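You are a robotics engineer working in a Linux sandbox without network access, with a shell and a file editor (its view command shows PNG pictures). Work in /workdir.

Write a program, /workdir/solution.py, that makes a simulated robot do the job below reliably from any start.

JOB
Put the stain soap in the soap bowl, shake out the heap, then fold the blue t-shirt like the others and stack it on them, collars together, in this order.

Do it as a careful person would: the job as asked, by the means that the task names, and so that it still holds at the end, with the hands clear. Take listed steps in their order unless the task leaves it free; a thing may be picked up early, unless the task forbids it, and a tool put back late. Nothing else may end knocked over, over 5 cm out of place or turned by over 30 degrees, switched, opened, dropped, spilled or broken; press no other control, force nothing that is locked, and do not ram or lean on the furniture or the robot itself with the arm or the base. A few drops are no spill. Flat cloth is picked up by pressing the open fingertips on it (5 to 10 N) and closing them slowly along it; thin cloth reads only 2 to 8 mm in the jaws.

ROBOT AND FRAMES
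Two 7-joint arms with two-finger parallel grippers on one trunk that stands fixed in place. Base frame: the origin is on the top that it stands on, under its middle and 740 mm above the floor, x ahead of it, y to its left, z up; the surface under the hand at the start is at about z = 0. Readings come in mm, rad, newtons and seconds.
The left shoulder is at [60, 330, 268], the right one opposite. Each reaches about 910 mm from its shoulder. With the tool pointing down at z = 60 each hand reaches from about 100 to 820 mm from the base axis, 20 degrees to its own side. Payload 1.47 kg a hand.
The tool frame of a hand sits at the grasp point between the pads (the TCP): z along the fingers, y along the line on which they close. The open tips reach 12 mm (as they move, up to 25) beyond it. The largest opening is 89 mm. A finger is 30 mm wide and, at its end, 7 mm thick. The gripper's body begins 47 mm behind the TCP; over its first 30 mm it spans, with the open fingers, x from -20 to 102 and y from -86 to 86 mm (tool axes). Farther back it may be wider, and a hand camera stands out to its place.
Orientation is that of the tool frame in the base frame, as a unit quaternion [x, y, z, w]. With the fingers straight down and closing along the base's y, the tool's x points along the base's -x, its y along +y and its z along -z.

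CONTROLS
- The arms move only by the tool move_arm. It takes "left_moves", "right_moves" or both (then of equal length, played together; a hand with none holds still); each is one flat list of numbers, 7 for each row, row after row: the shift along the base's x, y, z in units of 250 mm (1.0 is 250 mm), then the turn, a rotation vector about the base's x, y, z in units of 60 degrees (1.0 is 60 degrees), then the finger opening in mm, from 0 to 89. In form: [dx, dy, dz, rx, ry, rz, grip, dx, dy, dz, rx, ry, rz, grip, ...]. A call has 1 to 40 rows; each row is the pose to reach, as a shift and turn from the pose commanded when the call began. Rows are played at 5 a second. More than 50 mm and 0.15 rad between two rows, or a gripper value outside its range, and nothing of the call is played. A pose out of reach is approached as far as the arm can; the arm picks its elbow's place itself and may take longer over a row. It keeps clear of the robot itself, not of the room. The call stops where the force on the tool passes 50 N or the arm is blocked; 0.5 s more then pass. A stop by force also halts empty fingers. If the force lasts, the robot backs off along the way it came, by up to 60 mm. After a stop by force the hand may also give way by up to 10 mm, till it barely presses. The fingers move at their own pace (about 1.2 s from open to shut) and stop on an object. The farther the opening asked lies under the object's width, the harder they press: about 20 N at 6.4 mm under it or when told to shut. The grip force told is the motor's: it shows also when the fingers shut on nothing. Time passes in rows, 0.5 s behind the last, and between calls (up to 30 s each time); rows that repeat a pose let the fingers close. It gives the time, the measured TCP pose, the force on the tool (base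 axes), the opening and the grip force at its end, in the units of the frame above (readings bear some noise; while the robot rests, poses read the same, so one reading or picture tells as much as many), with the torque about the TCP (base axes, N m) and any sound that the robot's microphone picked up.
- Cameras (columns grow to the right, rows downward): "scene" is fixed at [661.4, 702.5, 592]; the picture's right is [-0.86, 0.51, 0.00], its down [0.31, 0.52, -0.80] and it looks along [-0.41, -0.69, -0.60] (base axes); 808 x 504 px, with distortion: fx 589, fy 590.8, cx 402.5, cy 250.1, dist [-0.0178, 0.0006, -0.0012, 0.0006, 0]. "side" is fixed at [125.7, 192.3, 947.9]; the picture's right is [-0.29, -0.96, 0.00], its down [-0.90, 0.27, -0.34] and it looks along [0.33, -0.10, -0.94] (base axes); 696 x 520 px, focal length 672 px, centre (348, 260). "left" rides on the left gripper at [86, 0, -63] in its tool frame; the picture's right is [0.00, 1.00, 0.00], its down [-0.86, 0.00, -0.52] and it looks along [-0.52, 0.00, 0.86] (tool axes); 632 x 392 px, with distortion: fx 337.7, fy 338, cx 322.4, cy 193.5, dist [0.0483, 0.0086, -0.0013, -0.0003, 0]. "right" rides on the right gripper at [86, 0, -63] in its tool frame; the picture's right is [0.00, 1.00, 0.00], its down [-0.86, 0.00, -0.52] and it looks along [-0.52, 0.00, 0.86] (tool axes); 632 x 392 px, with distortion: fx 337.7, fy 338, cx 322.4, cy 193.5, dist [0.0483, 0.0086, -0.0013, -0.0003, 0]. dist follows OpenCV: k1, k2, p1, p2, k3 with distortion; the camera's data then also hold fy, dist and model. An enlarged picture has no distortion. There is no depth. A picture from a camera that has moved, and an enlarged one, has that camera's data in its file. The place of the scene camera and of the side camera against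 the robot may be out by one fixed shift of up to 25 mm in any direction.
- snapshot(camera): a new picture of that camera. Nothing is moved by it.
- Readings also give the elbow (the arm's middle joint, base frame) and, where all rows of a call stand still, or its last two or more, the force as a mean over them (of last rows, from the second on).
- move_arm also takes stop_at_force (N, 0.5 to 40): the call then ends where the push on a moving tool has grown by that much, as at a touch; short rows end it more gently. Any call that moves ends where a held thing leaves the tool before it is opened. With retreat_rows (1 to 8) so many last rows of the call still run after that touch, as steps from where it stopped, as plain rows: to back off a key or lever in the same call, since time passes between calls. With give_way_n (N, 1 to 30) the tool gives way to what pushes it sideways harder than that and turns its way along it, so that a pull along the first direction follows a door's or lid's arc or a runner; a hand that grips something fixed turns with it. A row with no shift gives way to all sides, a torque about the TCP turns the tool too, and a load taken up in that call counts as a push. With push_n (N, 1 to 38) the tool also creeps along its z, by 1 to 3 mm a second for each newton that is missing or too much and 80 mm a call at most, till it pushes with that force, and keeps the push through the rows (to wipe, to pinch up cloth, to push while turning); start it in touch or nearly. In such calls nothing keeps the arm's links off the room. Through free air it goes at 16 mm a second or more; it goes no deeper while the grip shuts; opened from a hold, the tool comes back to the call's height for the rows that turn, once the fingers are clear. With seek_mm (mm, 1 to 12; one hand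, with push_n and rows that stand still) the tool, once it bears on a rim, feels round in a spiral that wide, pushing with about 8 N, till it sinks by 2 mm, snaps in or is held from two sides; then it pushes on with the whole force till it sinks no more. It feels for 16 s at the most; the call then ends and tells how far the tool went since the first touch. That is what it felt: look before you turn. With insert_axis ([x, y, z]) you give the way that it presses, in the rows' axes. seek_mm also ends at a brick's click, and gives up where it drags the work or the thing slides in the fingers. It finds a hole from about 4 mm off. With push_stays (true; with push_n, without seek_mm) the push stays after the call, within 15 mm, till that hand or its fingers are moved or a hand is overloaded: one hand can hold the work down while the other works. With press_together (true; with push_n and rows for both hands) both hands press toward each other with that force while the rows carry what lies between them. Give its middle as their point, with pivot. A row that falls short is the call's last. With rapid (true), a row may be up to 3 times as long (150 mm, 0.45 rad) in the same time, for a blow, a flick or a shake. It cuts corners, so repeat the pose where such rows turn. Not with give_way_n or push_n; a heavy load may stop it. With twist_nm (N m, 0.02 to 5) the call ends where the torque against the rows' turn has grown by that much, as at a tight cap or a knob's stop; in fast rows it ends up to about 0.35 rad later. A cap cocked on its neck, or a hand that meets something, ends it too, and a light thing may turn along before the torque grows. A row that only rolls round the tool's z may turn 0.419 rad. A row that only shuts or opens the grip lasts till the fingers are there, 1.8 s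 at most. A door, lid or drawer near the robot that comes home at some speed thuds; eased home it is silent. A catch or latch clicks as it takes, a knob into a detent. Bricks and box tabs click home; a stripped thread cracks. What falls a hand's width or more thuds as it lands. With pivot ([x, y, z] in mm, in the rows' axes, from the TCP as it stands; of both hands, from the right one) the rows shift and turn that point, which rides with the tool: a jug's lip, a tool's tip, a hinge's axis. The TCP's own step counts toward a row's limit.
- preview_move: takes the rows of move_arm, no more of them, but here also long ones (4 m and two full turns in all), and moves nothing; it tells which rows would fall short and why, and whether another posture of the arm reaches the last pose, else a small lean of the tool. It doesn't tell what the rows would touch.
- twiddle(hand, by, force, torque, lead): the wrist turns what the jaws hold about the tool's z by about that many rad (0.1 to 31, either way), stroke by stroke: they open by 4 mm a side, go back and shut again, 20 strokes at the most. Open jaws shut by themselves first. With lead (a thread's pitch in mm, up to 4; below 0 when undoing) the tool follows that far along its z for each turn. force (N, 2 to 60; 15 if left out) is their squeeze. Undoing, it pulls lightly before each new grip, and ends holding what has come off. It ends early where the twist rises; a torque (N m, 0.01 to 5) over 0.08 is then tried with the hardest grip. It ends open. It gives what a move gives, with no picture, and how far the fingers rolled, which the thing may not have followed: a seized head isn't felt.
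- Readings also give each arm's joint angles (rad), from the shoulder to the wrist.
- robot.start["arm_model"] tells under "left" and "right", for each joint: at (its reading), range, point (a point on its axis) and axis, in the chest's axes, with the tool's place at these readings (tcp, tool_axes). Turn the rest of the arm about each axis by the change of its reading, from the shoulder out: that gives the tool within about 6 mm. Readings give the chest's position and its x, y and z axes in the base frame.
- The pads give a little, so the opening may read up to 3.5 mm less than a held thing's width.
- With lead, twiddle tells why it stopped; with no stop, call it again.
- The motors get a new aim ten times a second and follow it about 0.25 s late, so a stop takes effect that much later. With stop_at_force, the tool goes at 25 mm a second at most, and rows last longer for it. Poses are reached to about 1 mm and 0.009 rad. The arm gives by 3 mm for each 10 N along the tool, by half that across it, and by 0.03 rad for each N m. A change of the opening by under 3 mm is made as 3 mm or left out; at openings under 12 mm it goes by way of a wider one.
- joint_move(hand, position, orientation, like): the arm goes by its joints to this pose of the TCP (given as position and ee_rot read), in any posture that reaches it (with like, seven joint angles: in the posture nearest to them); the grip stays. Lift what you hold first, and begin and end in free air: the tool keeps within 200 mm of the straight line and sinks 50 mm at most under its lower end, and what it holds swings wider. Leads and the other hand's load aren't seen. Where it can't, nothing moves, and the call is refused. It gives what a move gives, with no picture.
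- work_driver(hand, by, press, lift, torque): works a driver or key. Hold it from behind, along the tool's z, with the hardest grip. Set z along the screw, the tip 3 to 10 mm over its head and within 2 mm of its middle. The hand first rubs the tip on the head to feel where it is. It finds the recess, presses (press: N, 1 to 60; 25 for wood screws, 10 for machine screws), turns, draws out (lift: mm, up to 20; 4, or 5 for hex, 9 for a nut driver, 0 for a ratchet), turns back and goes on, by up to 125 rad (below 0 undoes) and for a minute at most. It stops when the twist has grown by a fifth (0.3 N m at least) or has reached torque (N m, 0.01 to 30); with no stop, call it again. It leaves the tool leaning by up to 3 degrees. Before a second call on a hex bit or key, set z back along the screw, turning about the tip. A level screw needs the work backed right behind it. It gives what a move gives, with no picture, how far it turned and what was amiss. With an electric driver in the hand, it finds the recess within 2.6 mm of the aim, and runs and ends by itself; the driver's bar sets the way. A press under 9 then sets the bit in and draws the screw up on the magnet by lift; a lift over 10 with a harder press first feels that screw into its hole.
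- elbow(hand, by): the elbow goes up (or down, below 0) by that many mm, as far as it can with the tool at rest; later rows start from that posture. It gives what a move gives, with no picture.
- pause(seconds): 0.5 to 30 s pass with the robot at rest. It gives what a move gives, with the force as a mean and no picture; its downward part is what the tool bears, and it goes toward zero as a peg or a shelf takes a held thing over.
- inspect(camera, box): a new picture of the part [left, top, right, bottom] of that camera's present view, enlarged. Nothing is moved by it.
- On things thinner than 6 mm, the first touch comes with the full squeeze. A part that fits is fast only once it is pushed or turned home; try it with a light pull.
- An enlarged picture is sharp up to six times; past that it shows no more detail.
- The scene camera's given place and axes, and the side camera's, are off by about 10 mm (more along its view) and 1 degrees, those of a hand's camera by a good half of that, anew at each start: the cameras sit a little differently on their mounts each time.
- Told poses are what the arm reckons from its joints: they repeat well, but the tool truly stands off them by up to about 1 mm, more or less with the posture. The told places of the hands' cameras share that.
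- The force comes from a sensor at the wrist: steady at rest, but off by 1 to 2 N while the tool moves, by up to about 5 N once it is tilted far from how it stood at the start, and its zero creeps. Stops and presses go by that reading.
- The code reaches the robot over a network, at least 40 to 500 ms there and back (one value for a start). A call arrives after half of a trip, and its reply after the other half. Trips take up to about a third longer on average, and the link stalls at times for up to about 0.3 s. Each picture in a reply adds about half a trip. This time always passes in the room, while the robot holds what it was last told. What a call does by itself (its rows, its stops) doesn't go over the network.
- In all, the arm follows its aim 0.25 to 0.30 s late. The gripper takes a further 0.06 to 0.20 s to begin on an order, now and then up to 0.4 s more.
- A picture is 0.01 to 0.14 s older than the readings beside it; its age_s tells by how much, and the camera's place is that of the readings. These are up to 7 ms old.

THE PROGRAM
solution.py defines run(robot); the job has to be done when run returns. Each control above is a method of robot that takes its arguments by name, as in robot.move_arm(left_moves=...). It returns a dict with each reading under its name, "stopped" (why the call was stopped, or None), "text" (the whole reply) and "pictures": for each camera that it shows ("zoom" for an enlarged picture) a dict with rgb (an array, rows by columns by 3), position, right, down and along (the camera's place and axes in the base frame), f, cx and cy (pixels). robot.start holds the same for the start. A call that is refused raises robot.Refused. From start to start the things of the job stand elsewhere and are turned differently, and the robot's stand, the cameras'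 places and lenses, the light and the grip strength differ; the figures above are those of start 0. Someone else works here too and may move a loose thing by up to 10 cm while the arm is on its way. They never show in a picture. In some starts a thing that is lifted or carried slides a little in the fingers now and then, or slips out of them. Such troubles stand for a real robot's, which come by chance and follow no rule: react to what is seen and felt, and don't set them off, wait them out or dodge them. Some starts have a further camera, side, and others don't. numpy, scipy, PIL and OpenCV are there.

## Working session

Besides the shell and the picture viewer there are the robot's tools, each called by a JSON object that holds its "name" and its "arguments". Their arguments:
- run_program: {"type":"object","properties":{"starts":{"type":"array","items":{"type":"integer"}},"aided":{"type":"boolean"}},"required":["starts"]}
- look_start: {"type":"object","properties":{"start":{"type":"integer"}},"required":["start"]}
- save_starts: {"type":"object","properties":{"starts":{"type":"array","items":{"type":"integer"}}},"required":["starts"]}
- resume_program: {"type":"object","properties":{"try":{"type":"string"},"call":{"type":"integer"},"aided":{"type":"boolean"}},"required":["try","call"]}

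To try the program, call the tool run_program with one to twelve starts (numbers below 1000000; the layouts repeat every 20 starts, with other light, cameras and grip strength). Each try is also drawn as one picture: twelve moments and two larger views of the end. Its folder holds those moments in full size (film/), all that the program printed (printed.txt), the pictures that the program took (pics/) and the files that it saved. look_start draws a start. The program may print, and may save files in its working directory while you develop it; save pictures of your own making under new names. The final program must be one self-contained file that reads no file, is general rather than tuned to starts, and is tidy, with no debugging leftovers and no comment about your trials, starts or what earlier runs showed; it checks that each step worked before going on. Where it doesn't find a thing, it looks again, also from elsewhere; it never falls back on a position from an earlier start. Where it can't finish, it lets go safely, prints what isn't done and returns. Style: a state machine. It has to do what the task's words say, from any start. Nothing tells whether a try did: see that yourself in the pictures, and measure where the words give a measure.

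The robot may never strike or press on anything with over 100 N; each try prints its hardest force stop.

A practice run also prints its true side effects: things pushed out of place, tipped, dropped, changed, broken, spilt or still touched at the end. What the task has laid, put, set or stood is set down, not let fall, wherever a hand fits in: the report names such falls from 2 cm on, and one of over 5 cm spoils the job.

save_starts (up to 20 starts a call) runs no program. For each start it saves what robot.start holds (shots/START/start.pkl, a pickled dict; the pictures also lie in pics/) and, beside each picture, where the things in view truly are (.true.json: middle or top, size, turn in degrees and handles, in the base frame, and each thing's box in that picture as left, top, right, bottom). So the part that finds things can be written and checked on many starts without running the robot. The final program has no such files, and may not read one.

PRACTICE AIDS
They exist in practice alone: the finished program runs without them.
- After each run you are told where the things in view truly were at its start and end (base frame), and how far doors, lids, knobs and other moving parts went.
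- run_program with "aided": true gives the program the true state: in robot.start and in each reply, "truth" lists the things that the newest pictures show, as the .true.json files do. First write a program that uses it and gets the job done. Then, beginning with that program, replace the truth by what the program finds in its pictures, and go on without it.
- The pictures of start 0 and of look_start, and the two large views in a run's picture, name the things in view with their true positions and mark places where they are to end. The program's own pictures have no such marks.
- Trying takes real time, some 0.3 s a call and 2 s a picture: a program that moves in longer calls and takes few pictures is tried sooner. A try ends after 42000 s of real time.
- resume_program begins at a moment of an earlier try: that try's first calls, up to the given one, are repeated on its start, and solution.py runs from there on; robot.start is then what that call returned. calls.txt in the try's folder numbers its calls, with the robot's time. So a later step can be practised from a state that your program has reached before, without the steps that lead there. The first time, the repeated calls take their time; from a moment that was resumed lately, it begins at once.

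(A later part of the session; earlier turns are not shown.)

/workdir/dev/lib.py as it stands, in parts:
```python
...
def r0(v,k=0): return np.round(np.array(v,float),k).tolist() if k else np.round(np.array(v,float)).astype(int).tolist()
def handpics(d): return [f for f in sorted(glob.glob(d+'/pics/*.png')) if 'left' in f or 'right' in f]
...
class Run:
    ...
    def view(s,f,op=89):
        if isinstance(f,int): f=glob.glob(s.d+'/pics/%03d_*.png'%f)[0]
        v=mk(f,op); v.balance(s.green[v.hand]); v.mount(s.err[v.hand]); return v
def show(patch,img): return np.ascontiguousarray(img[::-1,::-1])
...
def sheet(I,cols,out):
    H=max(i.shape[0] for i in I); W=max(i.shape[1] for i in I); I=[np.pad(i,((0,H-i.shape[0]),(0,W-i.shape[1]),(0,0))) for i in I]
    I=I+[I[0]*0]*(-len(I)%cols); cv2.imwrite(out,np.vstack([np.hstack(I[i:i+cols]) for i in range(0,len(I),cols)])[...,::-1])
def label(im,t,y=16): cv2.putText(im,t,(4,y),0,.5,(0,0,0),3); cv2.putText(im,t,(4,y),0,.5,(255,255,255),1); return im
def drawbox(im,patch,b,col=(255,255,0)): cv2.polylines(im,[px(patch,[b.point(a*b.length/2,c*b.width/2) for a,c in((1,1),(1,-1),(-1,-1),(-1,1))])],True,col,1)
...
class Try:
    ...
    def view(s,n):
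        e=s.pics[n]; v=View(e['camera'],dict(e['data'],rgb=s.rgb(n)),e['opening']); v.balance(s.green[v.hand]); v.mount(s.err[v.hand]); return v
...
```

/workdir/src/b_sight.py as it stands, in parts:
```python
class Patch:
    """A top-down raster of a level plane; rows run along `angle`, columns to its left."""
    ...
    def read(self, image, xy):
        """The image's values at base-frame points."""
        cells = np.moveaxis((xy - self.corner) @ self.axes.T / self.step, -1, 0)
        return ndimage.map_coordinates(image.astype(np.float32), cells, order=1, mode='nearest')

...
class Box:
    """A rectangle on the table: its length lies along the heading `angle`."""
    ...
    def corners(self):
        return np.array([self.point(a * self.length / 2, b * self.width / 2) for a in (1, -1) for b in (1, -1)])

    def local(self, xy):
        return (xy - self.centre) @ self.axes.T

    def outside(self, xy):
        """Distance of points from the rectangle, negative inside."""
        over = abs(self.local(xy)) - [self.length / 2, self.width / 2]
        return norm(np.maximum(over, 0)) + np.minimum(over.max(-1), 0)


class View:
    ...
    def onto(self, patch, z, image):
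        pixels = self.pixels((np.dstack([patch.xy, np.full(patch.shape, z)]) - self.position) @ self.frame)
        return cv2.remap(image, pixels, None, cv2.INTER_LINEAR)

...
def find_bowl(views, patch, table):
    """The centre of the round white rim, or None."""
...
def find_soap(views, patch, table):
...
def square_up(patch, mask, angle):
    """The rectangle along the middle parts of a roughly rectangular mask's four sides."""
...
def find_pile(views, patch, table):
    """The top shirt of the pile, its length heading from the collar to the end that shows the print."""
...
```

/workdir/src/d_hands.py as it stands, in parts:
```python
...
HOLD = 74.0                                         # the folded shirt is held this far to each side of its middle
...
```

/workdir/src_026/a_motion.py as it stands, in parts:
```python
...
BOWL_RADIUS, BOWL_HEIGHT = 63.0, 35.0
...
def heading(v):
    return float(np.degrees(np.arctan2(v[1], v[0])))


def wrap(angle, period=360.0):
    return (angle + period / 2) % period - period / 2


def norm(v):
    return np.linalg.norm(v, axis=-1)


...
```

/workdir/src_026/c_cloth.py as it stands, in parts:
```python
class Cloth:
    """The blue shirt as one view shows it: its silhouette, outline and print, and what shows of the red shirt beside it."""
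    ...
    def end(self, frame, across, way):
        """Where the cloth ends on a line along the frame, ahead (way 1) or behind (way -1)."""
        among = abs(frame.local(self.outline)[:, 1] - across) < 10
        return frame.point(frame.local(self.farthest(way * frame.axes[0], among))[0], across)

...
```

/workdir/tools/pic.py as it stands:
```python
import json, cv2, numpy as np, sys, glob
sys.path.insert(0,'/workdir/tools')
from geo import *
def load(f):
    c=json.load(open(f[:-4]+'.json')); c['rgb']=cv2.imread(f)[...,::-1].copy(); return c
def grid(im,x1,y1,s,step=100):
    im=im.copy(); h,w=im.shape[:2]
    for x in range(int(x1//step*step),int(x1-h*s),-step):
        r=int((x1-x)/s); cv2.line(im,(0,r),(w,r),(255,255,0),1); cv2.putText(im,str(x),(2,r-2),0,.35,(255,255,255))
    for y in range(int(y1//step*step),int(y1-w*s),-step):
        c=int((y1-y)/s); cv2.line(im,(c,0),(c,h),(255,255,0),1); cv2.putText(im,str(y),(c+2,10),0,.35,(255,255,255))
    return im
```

View /workdir/view/d.png

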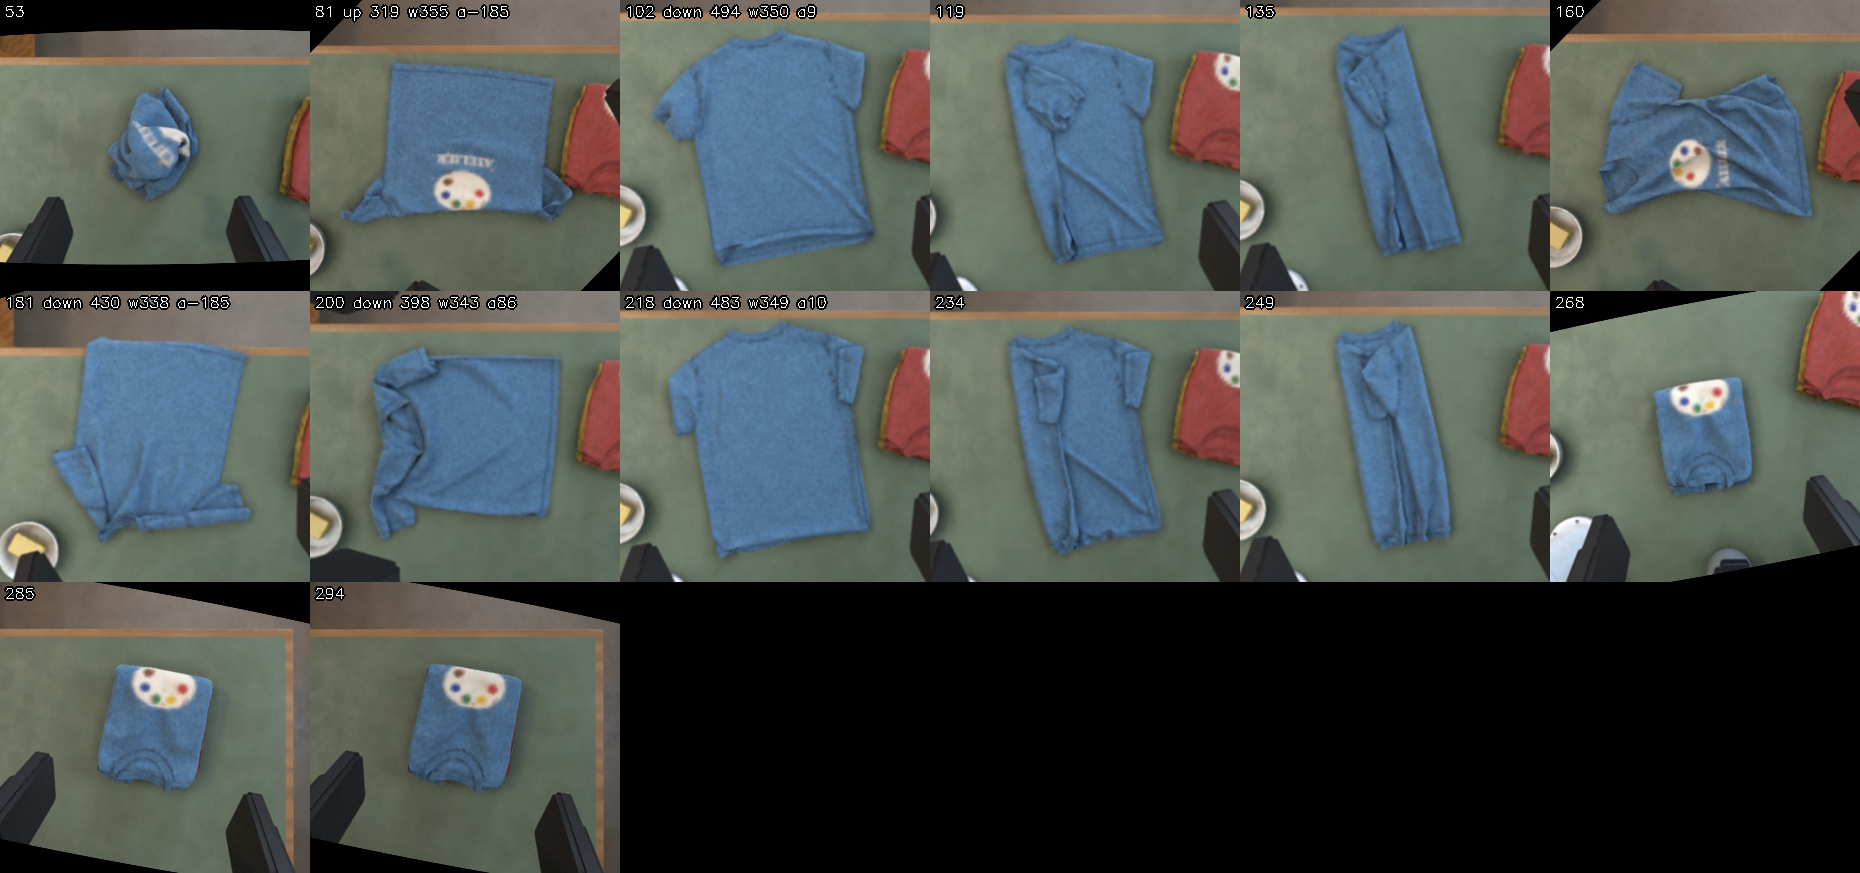

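```bash
cd /workdir; cat > dev/crej.py <<'EOF'
exec(open('/workdir/dev/lib.py').read())
I=[]
for a in sys.argv[1:]:
    s,ns=a.split(':'); d=glob.glob('/workdir/runs/*_start%s'%s)[-1]; R=Run(d,slice(2,12)); F=handpics(d)
    for n in map(int,ns.split(',')):
        for f in [f for f in F if int(os.path.basename(f)[:3])<n][::-1]:
            v=R.view(f)
            if v.position[2]>540: continue
            q=Patch(v.position[:2],420,2.0); pile=find_pile([v],q,R.table)
            if pile and 220<pile.length and pile.width>195 and Cloth is not None:
                try:
                    if pile.outside(Cloth(v,R.table,55).centre)<0: continue
                except Exception: pass
                break
        v=R.view(n); c=Cloth(v,R.table,55); b=square_up(c.patch,c.mask,pile.angle)
        off=pile.local(b.corners())-pile.local(pile.corners()); al,ac=b.local(c.patch.xy[c.motif]).T
        fill=(b.outside(c.points)<0).sum()/(b.length*b.width)
        print(s,n,'stack %dx%d'%(b.length,b.width),'at',r0(pile.local(b.centre)),'turn %.1f'%wrap(b.angle-pile.angle),'corner off %d'%abs(off).max(),'out %.0f'%b.outside(c.outline).max(),'beyond pile %.0f'%Box(pile.centre,pile.angle,244,215).outside(c.outline).max(),'fill %.3f'%fill,'print %.0f %.0f'%(al.min(),ac.mean()),'red %.0f'%b.outside(c.red).max(initial=0))
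        q=Patch(pile.centre,(155,150),.75,pile.angle); im=show(q,v.onto(q,55,v.rgb)); drawbox(im,q,Box(pile.centre,pile.angle,244,215),(255,80,80)); drawbox(im,q,b); I.append(label(im,'%s %d'%(s,n)))
sheet(I,4,'/workdir/view/a.png')
EOF
python dev/crej.py 521:167,177 529:167,395,404 535:169,180
```

```text
521 167 stack 223x190 at [5, -8] turn -5.7 corner off 26 out 7 beyond pile 2 fill 0.971 print 33 13 red 12
521 177 stack 228x194 at [6, -10] turn -5.8 corner off 26 out 8 beyond pile 5 fill 0.961 print 36 11 red 11
529 167 stack 224x210 at [0, 19] turn 6.1 corner off 32 out 13 beyond pile 24 fill 0.953 print 42 -8 red 13
529 395 stack 224x196 at [3, 5] turn 9.6 corner off 29 out 11 beyond pile 19 fill 0.963 print 47 5 red 9
529 404 stack 230x200 at [4, 8] turn 8.9 corner off 29 out 11 beyond pile 16 fill 0.954 print 42 5 red 9
535 169 stack 231x207 at [-3, 11] turn 6.3 corner off 24 out 8 beyond pile 9 fill 0.950 print 39 -3 red 6
535 180 stack 234x209 at [-2, 12] turn 6.7 corner off 26 out 8 beyond pile 11 fill 0.942 print 39 -4 red 5
```

View /workdir/view/a.png

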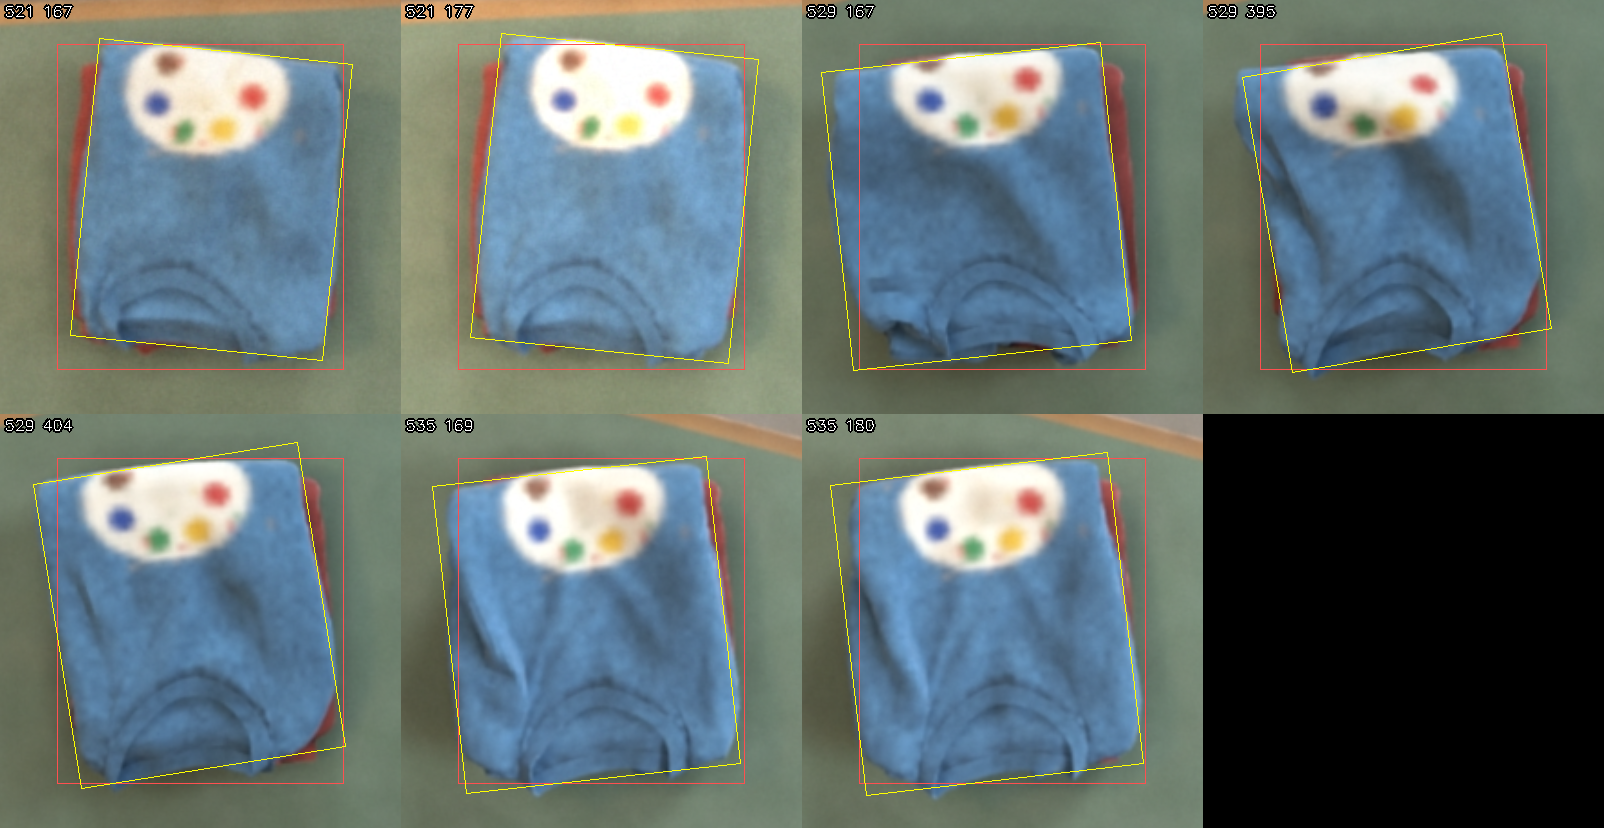

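```bash
cd /workdir; ls runs | sed 's/_start.*//' | uniq -c; ls keep | tr '\n' ' '; ls dev | tr '\n' ' '; diff <(cat src_022/*.py) <(cat src/*.py) | grep -c '^[<>]'
```

```text
      1 002
      1 003
      6 004
     12 005
     12 006
      1 007
     12 008
     10 009
     10 010
     12 011
      1 012
      1 013
      1 014
     12 015
      4 016
     12 017
     12 018
     12 019
     12 020
     12 021
     12 022
     12 023
     12 024
     12 026
022_start462 022_start472 023_start481 023_start482 023_start492 026_start520 026_start521 026_start524 026_start529 026_start535 c_cloth_old.py cal008.json cal1.py carries.py cends.py chroma.py cpk.py crej.py cseq.py drift.py e1.py e2.py e3.py edit.py empties.py ends.py fills.py flatq.py flats.py heaps.py heaps1.py heights.py held.py hems.py kin.py lib.py lib0.py lib1.py mos.py necks.py outs.py packs.py pats.py pinches.py pk_all.py seq.py sheet_looks.py soap524.py soap524b.py st_all.py stacks.py strips.py t1.py t2.py t_all.sh t_body2.py t_body3.py t_carry.py t_carry12.py t_checks.py t_chk.py t_edge.py t_f2.py t_f3.py t_f4.py t_fake.py t_fetch.py t_first.py t_gap.py t_heap.py t_lays.py t_lines.py t_mask.py t_masks.py t_new.py t_pats.py t_pk.py t_plan.py t_red.py t_roll.py t_shake.py t_sol.py t_spot.py t_spots.py t_st.py t_st2.py t_survey.py t_sz.py t_tilt.py t_trav.py t_turn.py t_turn2.py t_turn3.py taper.py tops.py w_data.py w_fit.py w_tab.py xs.py 142
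```

```bash
cd /workdir; cat > dev/regs.py <<'EOF'
exec(open('/workdir/dev/lib.py').read())
ds=[d for a in sys.argv[1:] for d in sorted(glob.glob('/workdir/runs/%03d_start*'%int(a)))]
for d in ds:
    if len(handpics(d))<12: continue
    R=Run(d,slice(2,12)); t=R.table; patch=Patch(t.centre,(t.length/2,t.width/2),2.5,t.angle)
    p,b,s=find_pile(R.V,patch,t),find_bowl(R.V,patch,t),find_soap(R.V,patch,t)
    print(d[-12:],p and (r0(p.centre),'margin %.0f'%-t.outside(p.corners()).max()),b is not None and (r0(b),'margin %.0f'%(-t.outside(b)-BOWL_RADIUS)),s and (r0(s.centre),'margin %.0f'%-t.outside(s.corners()).max()))
EOF
(python dev/regs.py 26 22 > /tmp/r1.txt & python dev/regs.py 23 18 > /tmp/r2.txt; wait); cat /tmp/r1.txt /tmp/r2.txt
```

```text
026_start520 ([483, -266], 'margin 76') ([260, 420], 'margin 131') ([479, -75], 'margin 179')
026_start521 ([520, -167], 'margin 51') ([179, 511], 'margin 120') ([473, 72], 'margin 175')
026_start522 ([803, 226], 'margin 46') ([120, -147], 'margin 171') ([562, 150], 'margin 201')
026_start523 ([519, -514], 'margin 49') ([241, 171], 'margin 180') ([445, -253], 'margin 207')
026_start524 ([478, -321], 'margin 71') ([212, 320], 'margin 135') ([450, -128], 'margin 200')
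026_start526 ([479, -395], 'margin 79') ([230, 276], 'margin 179') ([443, -186], 'margin 208')
026_start527 ([428, -472], 'margin 64') ([219, 322], 'margin 76') ([446, -217], 'margin 153')
026_start529 ([480, -443], 'margin 68') ([211, 205], 'margin 146') ([475, -265], 'margin 178')
026_start531 ([513, -504], 'margin 46') ([265, 271], 'margin 80') ([500, -304], 'margin 150')
026_start532 ([836, 187], 'margin 76') ([126, -152], 'margin 175') ([589, 173], 'margin 181')
026_start535 ([509, -479], 'margin 46') ([160, 185], 'margin 166') ([503, -285], 'margin 145')
026_start537 ([508, -367], 'margin 44') ([224, 368], 'margin 87') ([487, -159], 'margin 167')
022_start460 ([482, -268], 'margin 77') ([260, 418], 'margin 133') ([479, -77], 'margin 180')
022_start461 ([520, -167], 'margin 51') ([182, 512], 'margin 103') ([474, 71], 'margin 175')
022_start462 ([804, 226], 'margin 46') ([121, -147], 'margin 172') ([563, 149], 'margin 203')
022_start463 ([517, -511], 'margin 51') ([242, 174], 'margin 177') ([446, -251], 'margin 205')
022_start464 ([477, -321], 'margin 72') ([212, 321], 'margin 134') ([450, -127], 'margin 201')
022_start466 ([478, -395], 'margin 80') ([228, 275], 'margin 172') ([442, -189], 'margin 209')
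022_start467 ([431, -472], 'margin 70') ([219, 322], 'margin 77') ([446, -214], 'margin 160')
022_start468 ([478, -518], 'margin 78') ([259, 236], 'margin 115') ([461, -255], 'margin 188')
022_start469 ([482, -443], 'margin 69') ([212, 207], 'margin 144') ([477, -264], 'margin 177')
022_start472 ([834, 186], 'margin 77') ([125, -154], 'margin 173') ([588, 172], 'margin 182')
022_start473 ([474, -526], 'margin 93') ([200, 226], 'margin 125') ([479, -311], 'margin 170')
022_start474 ([438, -478], 'margin 64') ([196, 226], 'margin 173') ([411, -236], 'margin 185')
023_start465 ([493, -531], 'margin 53') ([249, 212], 'margin 139') ([451, -253], 'margin 203')
023_start470 ([483, -385], 'margin 83') ([217, 289], 'margin 158') ([500, -140], 'margin 149')
023_start471 ([514, -503], 'margin 46') ([263, 270], 'margin 82') ([502, -305], 'margin 148')
023_start475 ([507, -485], 'margin 46') ([159, 184], 'margin 167') ([502, -289], 'margin 147')
023_start476 ([506, -198], 'margin 40') ([236, 541], 'margin 90') ([450, 75], 'margin 200')
023_start477 ([510, -367], 'margin 43') ([223, 369], 'margin 86') ([489, -161], 'margin 166')
023_start478 ([446, -240], 'margin 45') ([207, 483], 'margin 73') ([432, 26], 'margin 169')
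023_start479 ([508, -406], 'margin 47') ([220, 364], 'margin 83') ([495, -156], 'margin 175')
023_start481 ([520, -167], 'margin 51') ([178, 512], 'margin 79') ([474, 70], 'margin 176')
023_start482 ([806, 225], 'margin 46') ([121, -148], 'margin 172') ([564, 149], 'margin 203')
023_start483 ([520, -513], 'margin 46') ([242, 172], 'margin 179') ([447, -252], 'margin 202')
023_start492 ([834, 186], 'margin 77') ([126, -154], 'margin 173') ([589, 173], 'margin 180')
```

```bash
cd /workdir; cat > dev/skews.py <<'EOF'
# every first look at a stack on the pile, with the packet just before
exec(open('/workdir/dev/lib.py').read())
for d in [d for a in sys.argv[1:] for d in sorted(glob.glob('/workdir/runs/%03d_start*'%int(a)))]:
    F=handpics(d)
    if len(F)<20: continue
    R=Run(d,slice(2,12)); t=R.table; pile=find_pile(R.V,Patch(t.centre,(t.length/2,t.width/2),2.5,t.angle),t); was=False; prev=None
    for f in F[12:]:
        pos=json.load(open(f[:-3]+'json'))['position']
        if not 430<pos[2]<540: continue
        v=R.view(f)
        try: c=Cloth(v,t,55)
        except Exception: continue
        on=pile.outside(c.centre)<0
        if not on:
            p=find_pile([v],Patch(pile.centre,300,2.0),t)
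            if p and norm(v.position[:2]-pile.centre)<norm(v.position[:2]-c.centre): pile=p
            prev=v
        if on and not was:
            b=square_up(c.patch,c.mask,pile.angle); off=pile.local(b.corners())-pile.local(pile.corners())
            c0=Cloth(prev,t,14); a0=heading(c0.patch.xy[c0.motif].mean(0)-c0.centre); b0=square_up(c0.patch,c0.mask,a0)
            ends=[b0.local(c0.end(b0,s*HOLD,-1))[0]+b0.length/2 for s in (1,-1)]
            # side tilts of the packet
            L=b0.local(c0.outline); tl=[]
            for s in (1,-1):
                m=(s*L[:,1]>0)&(abs(L[:,0])<.37*b0.length); tl.append(np.degrees(np.polyfit(L[m,0],L[m,1],1)[0]))
            m=(L[:,0]>0)&(abs(L[:,1])<.37*b0.width); tf=-np.degrees(np.polyfit(L[m,1],L[m,0],1)[0])
            print(d[-12:],'pile',r0([*pile.centre,pile.angle]),'turn by %4.0f'%wrap(pile.angle-b0.angle),'packet %dx%d'%(b0.length,b0.width),'ends',r0(ends),'sides',r0(tl,1),'fold %.1f'%tf,'print %.0f'%b0.local(c0.patch.xy[c0.motif])[:,1].mean(),'| at',r0(pile.local(b.centre)),'turn %.1f'%wrap(b.angle-pile.angle),'off %d'%abs(off).max(),flush=True)
        was=on
EOF
(python dev/skews.py 22 26 > /tmp/r1.txt 2>&1 & python dev/skews.py 23 > /tmp/r2.txt 2>&1; wait); cat /tmp/r1.txt /tmp/r2.txt
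```

```text
022_start460 pile [482, -267, -11] turn by  -25 packet 237x212 ends [-4, -3] sides [0.9, -0.4] fold -0.0 print -0 | at [5, -5] turn -4.9 off 20
022_start461 pile [521, -164, -3] turn by  -28 packet 235x200 ends [-4, 0] sides [-1.7, -0.2] fold 0.4 print 1 | at [4, 11] turn 0.1 off 15
022_start462 pile [804, 226, 87] turn by   -1 packet 238x191 ends [1, 0] sides [-1.2, 0.4] fold 1.1 print -5 | at [2, 4] turn -0.5 off 5
022_start463 pile [520, -511, 6] turn by  -12 packet 236x201 ends [0, -1] sides [0.5, -1.0] fold 0.9 print -15 | at [-2, 6] turn 2.5 off 14
022_start464 pile [477, -320, -18] turn by  -29 packet 240x196 ends [-2, 0] sides [-1.0, -1.1] fold 0.6 print -7 | at [8, -3] turn -3.5 off 15
022_start466 pile [478, -394, -11] turn by  -11 packet 240x209 ends [1, 1] sides [1.5, -0.8] fold -0.7 print -6 | at [1, 2] turn -1.1 off 13
022_start467 pile [429, -472, 20] turn by   14 packet 236x195 ends [2, -6] sides [0.8, -1.8] fold 2.8 print 0 | at [-3, 1] turn 0.7 off 5
022_start468 pile [479, -516, -13] turn by   -2 packet 238x199 ends [-2, -3] sides [-0.2, -0.5] fold 1.1 print -2 | at [0, 1] turn 4.5 off 11
022_start469 pile [480, -444, -18] turn by  -30 packet 236x195 ends [-1, -1] sides [0.3, 0.3] fold -0.4 print -2 | at [4, 11] turn 1.2 off 13
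022_start472 pile [834, 186, 98] turn by   12 packet 237x185 ends [0, 0] sides [-0.4, 0.4] fold 0.2 print 6 | at [-4, -10] turn -1.5 off 18
022_start473 pile [475, -525, -6] turn by  -16 packet 232x208 ends [1, -1] sides [1.1, -0.3] fold 0.6 print -13 | at [-1, 4] turn 1.6 off 12
022_start474 pile [439, -476, -11] turn by   -9 packet 237x201 ends [0, -3] sides [1.3, -1.0] fold -0.2 print -4 | at [3, 3] turn 0.2 off 6
026_start520 pile [482, -266, -11] turn by  -20 packet 232x192 ends [0, 0] sides [-0.6, -1.7] fold 2.2 print -3 | at [-1, 2] turn 0.1 off 6
026_start521 pile [521, -166, -3] turn by  -35 packet 229x192 ends [-2, -1] sides [-2.3, 0.9] fold 1.5 print 4 | at [5, -8] turn -5.8 off 26
026_start521 pile [522, -166, -2] turn by  -31 packet 230x208 ends [5, 4] sides [-0.5, 2.2] fold 1.8 print -7 | at [11, -3] turn -0.3 off 12
026_start522 pile [803, 226, 87] turn by   -0 packet 236x181 ends [1, -1] sides [-1.4, 1.1] fold 2.0 print 5 | at [-4, -2] turn -3.2 off 16
026_start523 pile [519, -511, 6] turn by  -10 packet 234x211 ends [-2, 2] sides [-2.2, -0.7] fold 1.7 print 13 | at [-2, 0] turn 1.1 off 6
026_start526 pile [479, -394, -11] turn by  -10 packet 239x204 ends [1, 1] sides [2.2, -1.2] fold -0.5 print -10 | at [2, -3] turn -2.0 off 10
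026_start527 pile [428, -471, 19] turn by   19 packet 239x207 ends [0, 1] sides [1.9, -1.6] fold -1.0 print 9 | at [2, 1] turn 1.4 off 10
026_start529 pile [480, -442, -18] turn by  -30 packet 238x205 ends [2, -6] sides [1.2, 0.5] fold 0.6 print -3 | at [0, 19] turn 6.1 off 32
026_start529 pile [479, -442, -18] turn by  -31 packet 233x201 ends [0, -3] sides [3.4, -2.1] fold -0.1 print 2 | at [3, 5] turn 9.7 off 29
026_start529 pile [479, -443, -18] turn by  -30 packet 235x200 ends [3, 1] sides [1.6, 0.5] fold -0.4 print -5 | at [7, 10] turn 1.5 off 14
026_start531 pile [513, -502, 12] turn by   10 packet 239x201 ends [0, -4] sides [0.5, -1.8] fold 2.0 print -4 | at [-8, 6] turn 2.8 off 15
026_start532 pile [836, 187, 98] turn by   11 packet 233x191 ends [3, -4] sides [1.0, 2.1] fold 1.3 print 7 | at [0, -2] turn 1.8 off 11
026_start535 pile [508, -478, 15] turn by    6 packet 235x196 ends [-2, -2] sides [-4.2, 0.1] fold 3.4 print -1 | at [-2, 11] turn 6.2 off 23
026_start535 pile [509, -478, 14] turn by    6 packet 234x203 ends [-1, -3] sides [-1.3, 0.4] fold 2.6 print -2 | at [-6, 9] turn 1.3 off 13
026_start537 pile [508, -367, -16] turn by  -19 packet 235x207 ends [1, -3] sides [-1.1, -0.0] fold 2.2 print 1 | at [-1, 5] turn 1.6 off 13
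023_start465 pile [492, -529, 23] turn by   12 packet 239x199 ends [0, -3] sides [1.5, -1.8] fold 0.9 print -6 | at [1, 3] turn 1.8 off 8
023_start470 pile [483, -384, 7] turn by   -1 packet 236x198 ends [-2, 0] sides [-1.4, -0.1] fold 1.1 print 5 | at [3, 1] turn -2.8 off 11
023_start471 pile [513, -503, 11] turn by   12 packet 236x195 ends [0, -2] sides [1.5, -0.2] fold -1.3 print -0 | at [4, 0] turn 1.5 off 8
023_start475 pile [507, -480, 15] turn by   43 packet 241x207 ends [0, 1] sides [1.9, -0.5] fold -1.6 print 2 | at [-4, -9] turn 1.2 off 16
023_start476 pile [508, -199, -21] turn by  -38 packet 237x201 ends [-2, 0] sides [0.9, -1.2] fold -0.4 print -4 | at [2, 3] turn -1.7 off 9
023_start477 pile [510, -367, -15] turn by  -15 packet 238x203 ends [-1, -3] sides [0.1, -1.2] fold 0.8 print -3 | at [0, -3] turn 0.7 off 8
023_start478 pile [447, -239, 28] turn by   11 packet 236x206 ends [-6, 3] sides [-0.1, -1.3] fold -0.3 print -2 | at [0, -8] turn -1.9 off 12
023_start479 pile [508, -405, -14] turn by  -11 packet 231x197 ends [-3, -1] sides [1.7, 0.3] fold -1.2 print -1 | at [-3, -7] turn -1.3 off 10
023_start481 pile [522, -166, -3] turn by  -30 packet 237x217 ends [-2, 2] sides [-0.8, -2.9] fold 2.4 print -2 | at [6, 2] turn -2.8 off 21
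023_start481 pile [522, -165, -3] turn by  -34 packet 235x211 ends [1, 1] sides [-0.7, -0.2] fold 0.8 print -12 | at [0, 3] turn -1.2 off 16
023_start483 pile [520, -511, 6] turn by  -12 packet 238x195 ends [-4, -3] sides [0.9, -0.8] fold 0.6 print -1 | at [0, 4] turn 5.3 off 21
```

```bash
cd /workdir; for a in 022 024; do echo "=== $a -> next"; b=$([ $a = 022 ] && echo src_024 || echo src_026); diff <(cat src_$a/[a-e]_*.py) <(cat $b/[a-e]_*.py) | cut -c1-170; done
```

```text
=== 022 -> next
519c519,520
<                      white=(light > .27) & (blue > .02) & (red > -.08) & (red < .3), seen=seen)
---
>                      white=(light > .27) & (blue > .02) & (red > -.08) & (red < .3),
>                      warm=(light + 3 * blue > -.15) & (red > .05), seen=seen)
701a703,704
>         on_table = table.outside(patch.xy) < -25
>         self.shaded_motif = (inside > 0) & on_table & patch.morph(colours['warm'] & ~colours['green'], cv2.MORPH_DILATE, 3)
706c709,710
<         self.red = patch.xy[patch.morph(colours['red'], cv2.MORPH_OPEN, 4) & (table.outside(patch.xy) < -20)]
---
>         self.hull = cv2.approxPolyDP(cv2.convexHull(self.outline.astype(np.float32)), 4, True)[:, 0].astype(float)
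>         self.red = patch.xy[patch.morph(colours['red'], cv2.MORPH_OPEN, 4) & on_table]
718,719c722,725
<     def tips(self):
<         """Pairs of points that stick out of the shirt's bulk, as cuffs and corners do; the likeliest pair first."""
---
>     def tips(self, frame=None):
>         """Pairs of points that stick out of the shirt's bulk, as cuffs and corners do; the likeliest pair first.
> 
>         With a frame, the pairs that lie along it are preferred."""
721c727
<         beyond = -patch.depth(self.field > 24) - 24
---
>         beyond = -patch.depth(patch.depth(ndimage.binary_fill_holes(self.mask | self.shaded_motif)) > 24) - 24
725c731,734
<         worth = lambda a, b: min(norm(a[0] - b[0]), 450) ** 1.2 * np.sqrt(min(a[1], 150) * min(b[1], 150))
---
>         apart = lambda step: abs(frame.axes @ step) @ [1, -.25] if frame else norm(step)
>         ends = max(itertools.combinations(self.hull, 2), key=lambda pair: apart(pair[0] - pair[1]))
>         tips += [(end, 25) for end in ends if all(norm(end - tip) > 40 for tip, _ in tips)]
>         worth = lambda a, b: np.clip(apart(a[0] - b[0]), 20, 450) ** 1.2 * np.sqrt(min(a[1], 150) * min(b[1], 150))
727a737,740
>     def like_hem(self, a, b):
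>         """Whether a straight edge of the hem's length runs between two tips."""
>         return HEM - 70 < norm(a - b) < HEM + 25 and abs(self.depth(np.linspace(a, b, 12))).max() < 20
> 
751d763
<         corners = cv2.approxPolyDP(cv2.convexHull(self.outline.astype(np.float32)), 4, True)[:, 0].astype(float)
753c765
<         for a, b in itertools.permutations(corners, 2):
---
>         for a, b in itertools.permutations(self.hull, 2):
934c946
<         rig.move(part(span or min(apart() + 70, 400), 2, 4), step=80)
---
>         rig.move(part(span or np.clip(apart() - 25, min(apart() + 70, 290), 400), 2, 4), step=80)
1064a1077,1078
> HEM_SPAN = 314.0                                    # between the hands that hold the hem taut
> SPREAD = 50000                                      # the least area of a shirt that is no longer a heap
1070c1084
<     MAX_STEPS, MAX_LIFTS, MAX_FOLDINGS = 130, 16, 3
---
>     MAX_STEPS, MAX_LIFTS, MAX_FOLDINGS = 200, 36, 3
1274c1288
<         return self.hands.plan_lay(pinches[::-1] if turn_over else pinches, spot, HEM_LAY, min(norm(pinches[0][0] - pinches[1][0]), 314))
---
>         return self.hands.plan_lay(pinches[::-1] if turn_over else pinches, spot, HEM_LAY, min(norm(pinches[0][0] - pinches[1][0]), HEM_SPAN))
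1351c1365,1367
<         """Lifts the shirt by two of its ends, or by the nearest points to them that are in reach; now and then by others."""
---
>         """Lifts the shirt by two of its ends, or by the nearest points to them that are in reach; now and then by others.
> 
>         A shirt that is spread from the last shake is taken crosswise to the way it hung, and by its hem if that shows."""
1354c1370,1377
<         for a, b in cloth.tips()[self.count['shake'] % 4 == 0:][:3]:
---
>         spread = self.frame is self.rough_spot and len(cloth.points) > SPREAD
>         tips = cloth.tips(self.rough_spot if spread else None)
>         for pair in tips[:3]:
>             if spread and cloth.like_hem(*pair):
>                 plan = self.plan_shake(pair, self.spot, SHOULDER, HEM_SPAN)
>                 if plan.cost < 1.5 * FEASIBLE:
>                     return self.lay(plan, self.spot)
>         for a, b in tips[self.count['shake'] % 4 == 0:][:3]:
1359,1360c1382
<                 pinches = [cloth.pinch(tip) for tip in pair]
<                 plans += [self.hands.plan_lay(order, self.rough_spot, HEAP) for order in (pinches, pinches[::-1])]
---
>                 plans.append(self.plan_shake(pair, self.rough_spot, HEAP))
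1362a1385,1388
>     def plan_shake(self, tips, place, style, span=None):
>         pinches = [self.cloth.pinch(tip) for tip in tips]
>         return cheapest(self.hands.plan_lay(order, place, style, span) for order in (pinches, pinches[::-1]))
> 
1421c1447
<                               HALF_WIDTH + drift + np.clip(lacking / 2, -8, 8))
---
>                               HALF_WIDTH + drift + np.clip(lacking, -10, 10))
1439c1465
<         return self.count['folding'] >= self.MAX_FOLDINGS or self.count['lift'] > self.MAX_LIFTS - 3
---
>         return self.count['folding'] >= self.MAX_FOLDINGS or self.count['lift'] > self.MAX_LIFTS - 10
1467c1493
<     def packet_excess(self, frame, filled):
---
>     def packet_excess(self, frame, filled, narrowest):
1470c1496
<         excess, box = self.excess(frame, (216, 262), (184, 230), 15), self.shape
---
>         excess, box = self.excess(frame, (216, 262), (narrowest, 230), 15), self.shape
1481c1507
<         neat = self.good_enough(self.packet_excess(self.frame, .948))
---
>         neat = self.good_enough(self.packet_excess(self.frame, .948, 176))
1496c1522
<         excess = self.packet_excess(pile, .935)
---
>         excess = self.packet_excess(pile, .935, 184)
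=== 024 -> next
715c715
<     def pinch(self, tip):
---
>     def pinch(self, tip, inset):
717c717
<         point = tip - 4 * unit(heading(tip - self.points[norm(self.points - tip) < 30].mean(0)))
---
>         point = tip - inset * unit(heading(tip - self.points[norm(self.points - tip) < 30].mean(0)))
817c817
<     def __init__(self, bite, thick=3.0, land=12.0, loss=0.0, loose=11.0, follow=45.0, rise=3.0, diagonal=False):
---
>     def __init__(self, bite, thick=3.0, land=12.0, loss=0.0, loose=11.0, follow=45.0, rise=3.0, diagonal=False, press=7.0):
821a822
>         self.press = press                          # how hard the open fingertips press, in N
838c839
< PACKET = Style(70, thick=18, land=PILE_HEIGHT + 27, loss=23, loose=26, follow=40, rise=30)
---
> PACKET = Style(70, thick=18, land=PILE_HEIGHT + 27, loss=23, loose=26, follow=40, rise=30, press=8.5)
883c884,885
<         rig.play({h: [(rig.pose[h], rig.grip[h])] * wait + [(rig.pose[h], 0)] for h in plan.hands}, push_n=7)
---
>         rig.play({h: [(rig.pose[h], rig.grip[h])] * wait + [(rig.pose[h], 0)] for h in plan.hands},
>                  push_n=max(o.style.press for o in plan.options.values()))
1005c1007
<     def plan_carry(self, packet, edges, pile):
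---
>     def plan_carry(self, packet, edges, pile, level):
1008a1011
>         With `level` it avoids a roll at the pinch that would set the fingers' outer corners down beside the cloth.
1031a1035
>             cost += level * min(sides[hand] * x[1], 0) ** 2 / 25
1084c1088
<     MAX_STEPS, MAX_LIFTS, MAX_FOLDINGS = 200, 36, 3
---
>     MAX_STEPS, MAX_LIFTS, MAX_FOLDINGS = 280, 50, 4
1288c1292,1293
<         return self.hands.plan_lay(pinches[::-1] if turn_over else pinches, spot, HEM_LAY, min(norm(pinches[0][0] - pinches[1][0]), HEM_SPAN))
---
>         span = min(norm(pinches[0][0] - pinches[1][0]), HEM_SPAN)
>         return self.hands.plan_lay(pinches[::-1] if turn_over else pinches, spot, HEM_LAY, span)
1350c1355
<                 for name in ('flap', 'half', 'carry', 'pat', 'rough lay'):
---
>                 for name in ('survey', 'fetch', 'rough lay', 'flap', 'half', 'carry', 'pat'):
1386,1387c1391,1394
<         pinches = [self.cloth.pinch(tip) for tip in tips]
<         return cheapest(self.hands.plan_lay(order, place, style, span) for order in (pinches, pinches[::-1]))
---
>         """Takes two tips that lie on the table, with a deeper bite after a lift that failed."""
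>         pinches = [self.cloth.pinch(tip, 4 + 8 * min(self.count['failed lift'], 2)) for tip in tips]
>         on_table = all(self.eyes.table.outside(point) < 5 for point, _ in pinches)
>         return cheapest(self.hands.plan_lay(order, place, style, span) for order in (pinches, pinches[::-1]) if on_table)
1429a1437
>         self.count['failed lift'] += 1
1430a1439
>         self.count['failed lift'] = 0
1511,1512c1520,1522
<         packet = self.shape
<         plan = self.hands.plan_carry(packet, {side: self.cloth.end(packet, side * HOLD, -1) for side in (1, -1)}, self.pile)
---
>         """Carries the packet to the pile; after a pinch that missed some of its layers, the fingers are set more level."""
>         edges = {side: self.cloth.end(self.shape, side * HOLD, -1) for side in (1, -1)}
>         plan = self.hands.plan_carry(self.shape, edges, self.pile, level=self.count['carry'] > 1)
1515c1525
<         self.hands.carry_out(plan, pause=6, least=ALL_LAYERS if self.count['carry'] == 1 else ANY_CLOTH)
---
>         self.hands.carry_out(plan, pause=6, least=ALL_LAYERS if self.count['carry'] < 3 else ANY_CLOTH)
```

```bash
cd /workdir; cat dev/stacks.py; cat dev/pinches.py; cat dev/carries.py; for b in 019 020 021 024; do ls runs/${b}_start* -d | head -1 | xargs ls | head -5 | tr '\n' ' '; echo; done; cat tools/build.sh
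```

```text
exec(open('/workdir/dev/lib.py').read())
I=[]
for a in sys.argv[1:]:
    T=Try(a); M=[e for e in T.E if e['kind']=='measure']; row=[]
    for m in M:
        if m['state'] not in('check_packet','check_stack'): continue
        n=max(k for k in T.pics if k<=m['n']); v=T.view(n); z=14 if m['state']=='check_packet' else 55; b=B_(m['shape']); P=B_(m['pile'])
        f=b if z==14 else P; q=Patch(f.centre,(160,150),.9,f.angle); im=show(q,v.onto(q,z,v.rgb)); drawbox(im,q,b)
        if z>20:
            drawbox(im,q,Box(P.centre,P.angle,244,215),(255,255,255))
            t=T.truth(n); r=T.truth(n,'red') or T.truth(max(k for k in T.pics if T.truth(k,'red')),'red'); RP=Box(r['centre'][:2],r['yaw']-90,244,215)
            tk=[k for k in T.takes if k['state']=='stack' and k['n']<n][-1]
            print(T.name,'rel',r0(P.local(b.centre)),'ang %.0f'%wrap(b.angle-P.angle),'true middle',r0(RP.local(np.array(t['centre'][:2]))),'neck',r0(RP.local(np.array(t['neck'][:2]))),t['neck'][2],'hem',r0(RP.local(np.array(t['own_corners'])[:2,:2])),'top',t['top_z'],'pile err',r0(RP.local(P.centre)),r0(wrap(P.angle-RP.angle)))
            print('     ',[l.strip()[:220] for l in open(T.d+'/log.txt') if l.startswith('take')][T.takes.index(tk)])
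        row.append(label(im,'%s %dx%d'%(T.name,b.length,b.width)))
    I+=(row+[np.zeros((10,10,3),np.uint8)]*2)[:2]
sheet(I,6,'/workdir/view/a.png')
exec(open('/workdir/dev/lib.py').read())
rows=[]
for T in batch(18,19,20,21,24):
    L=open(T.d+'/log.txt').read().split('\n')
    for t in [t for t in T.takes if t['state']=='stack']:
        i=next(k for k,l in enumerate(L) if re.match(r'  %d '%t['n'],l)) if any(re.match(r'  %d '%t['n'],l) for l in L) else next(k for k,l in enumerate(L) if re.match(r'  %d '%(t['n']-1),l))
        tk=next(l for l in L[i:] if l.startswith('take')); pl=next(l for l in L[i:] if 'push_n' in l)
        op=[float(x) for x in re.findall(r'\] ([\d.]+) \[',pl.split('| q')[0])]; fz=[float(x) for x in re.findall(r', (-?[\d.]+)\]',pl.split('| q')[0]) if '.' in x]
        X=[eval(x) for x in re.findall(r"\], (\[(?:-?\d+, ){8}-?\d+\])",tk)]
        m=next((e for e in T.E if e['kind']=='measure' and e['n']>t['n']),None); off=''
        if m and m['state']=='check_stack':
            p,b=B_(m['pile']),B_(m['shape']); off='off %2d turn %5.1f rel %s'%(abs(p.local(b.corners())-p.local(p.corners())).max(),wrap(b.angle-p.angle),r0(p.local(b.centre)))
        rows.append((int(T.name)%20,'%s %s lay%2d n%3d cost %3.0f'%(T.d[-12:-9],T.name,int(T.name)%20,t['n'],t['cost']),X[0][:3],X[1][:3],op,fz,off))
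for r in sorted(rows,key=lambda r:(r[0] in (2,12),r[0])): print(r[1],'L %-14s R %-14s'%(r[2],r[3]),'open',r[4],'fz',r[5],r[6])
import glob,re,sys,numpy as np
rows=[]
for b in sys.argv[1:]:
  for f in glob.glob('/workdir/runs/%03d_start*/log.txt'%int(b)):
    n=int(f.split('start')[-1].split('/')[0]); L=open(f).read().split('\n'); st=''; pk=None; op=''
    for l in L:
        if l.startswith('STATE'): st=l.split()[1]
        if l.startswith('MEASURE check_packet'): pk=eval(re.search(r'\[.*?\]',l).group())
        if l.startswith('take cost') and st=='stack': cost=float(l.split()[2]); P=eval(l[l.index('{'):]); ops=[]
        if st=='stack' and 'move_arm' in l and '| q' in l:
            m=re.findall(r' [LR] \[.*?\] ([\d.]+) ',l)
            if len(m)==2 and float(m[0])<15: ops.append(m)
        if l.startswith('MEASURE check_stack') and pk:
            a=[eval(x) for x in re.findall(r'\[.*?\]',l)]; out=int(re.search(r'out (\S+)',l).group(1))
            rows.append((n%20,n,'%3d cost %3.0f skew %2d L %-42s R %-42s grip %s/%s->%s/%s | rel %4d %4d ang %5.1f  %3.0fx%3.0f (pk %3.0fx%3.0f) out %2d'%(n,cost,P['left'][-1],P['left'][-2],P['right'][-2],*ops[0],*ops[-1],*a[2],a[0][2]-a[1][2],a[0][3],a[0][4],pk[3],pk[4],out))); pk=None
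for r in sorted(rows): print('%2d'%r[0],r[2])
calls.txt events.pkl film.png log.txt printed.txt 
calls.txt events.pkl film.png log.txt printed.txt 
calls.txt events.pkl film.png log.txt printed.txt 
calls.txt events.pkl film film.png log.txt 
#!/bin/sh
# build.sh [variant]: joins the sources; with a variant, the development layer too
cd /workdir/src; cat a_motion.py b_sight.py c_cloth.py d_hands.py e_job.py > ../solution.py
[ -n "$1" ] && cat dev_log.py $1.py >> ../solution.py
wc -l ../solution.py
```

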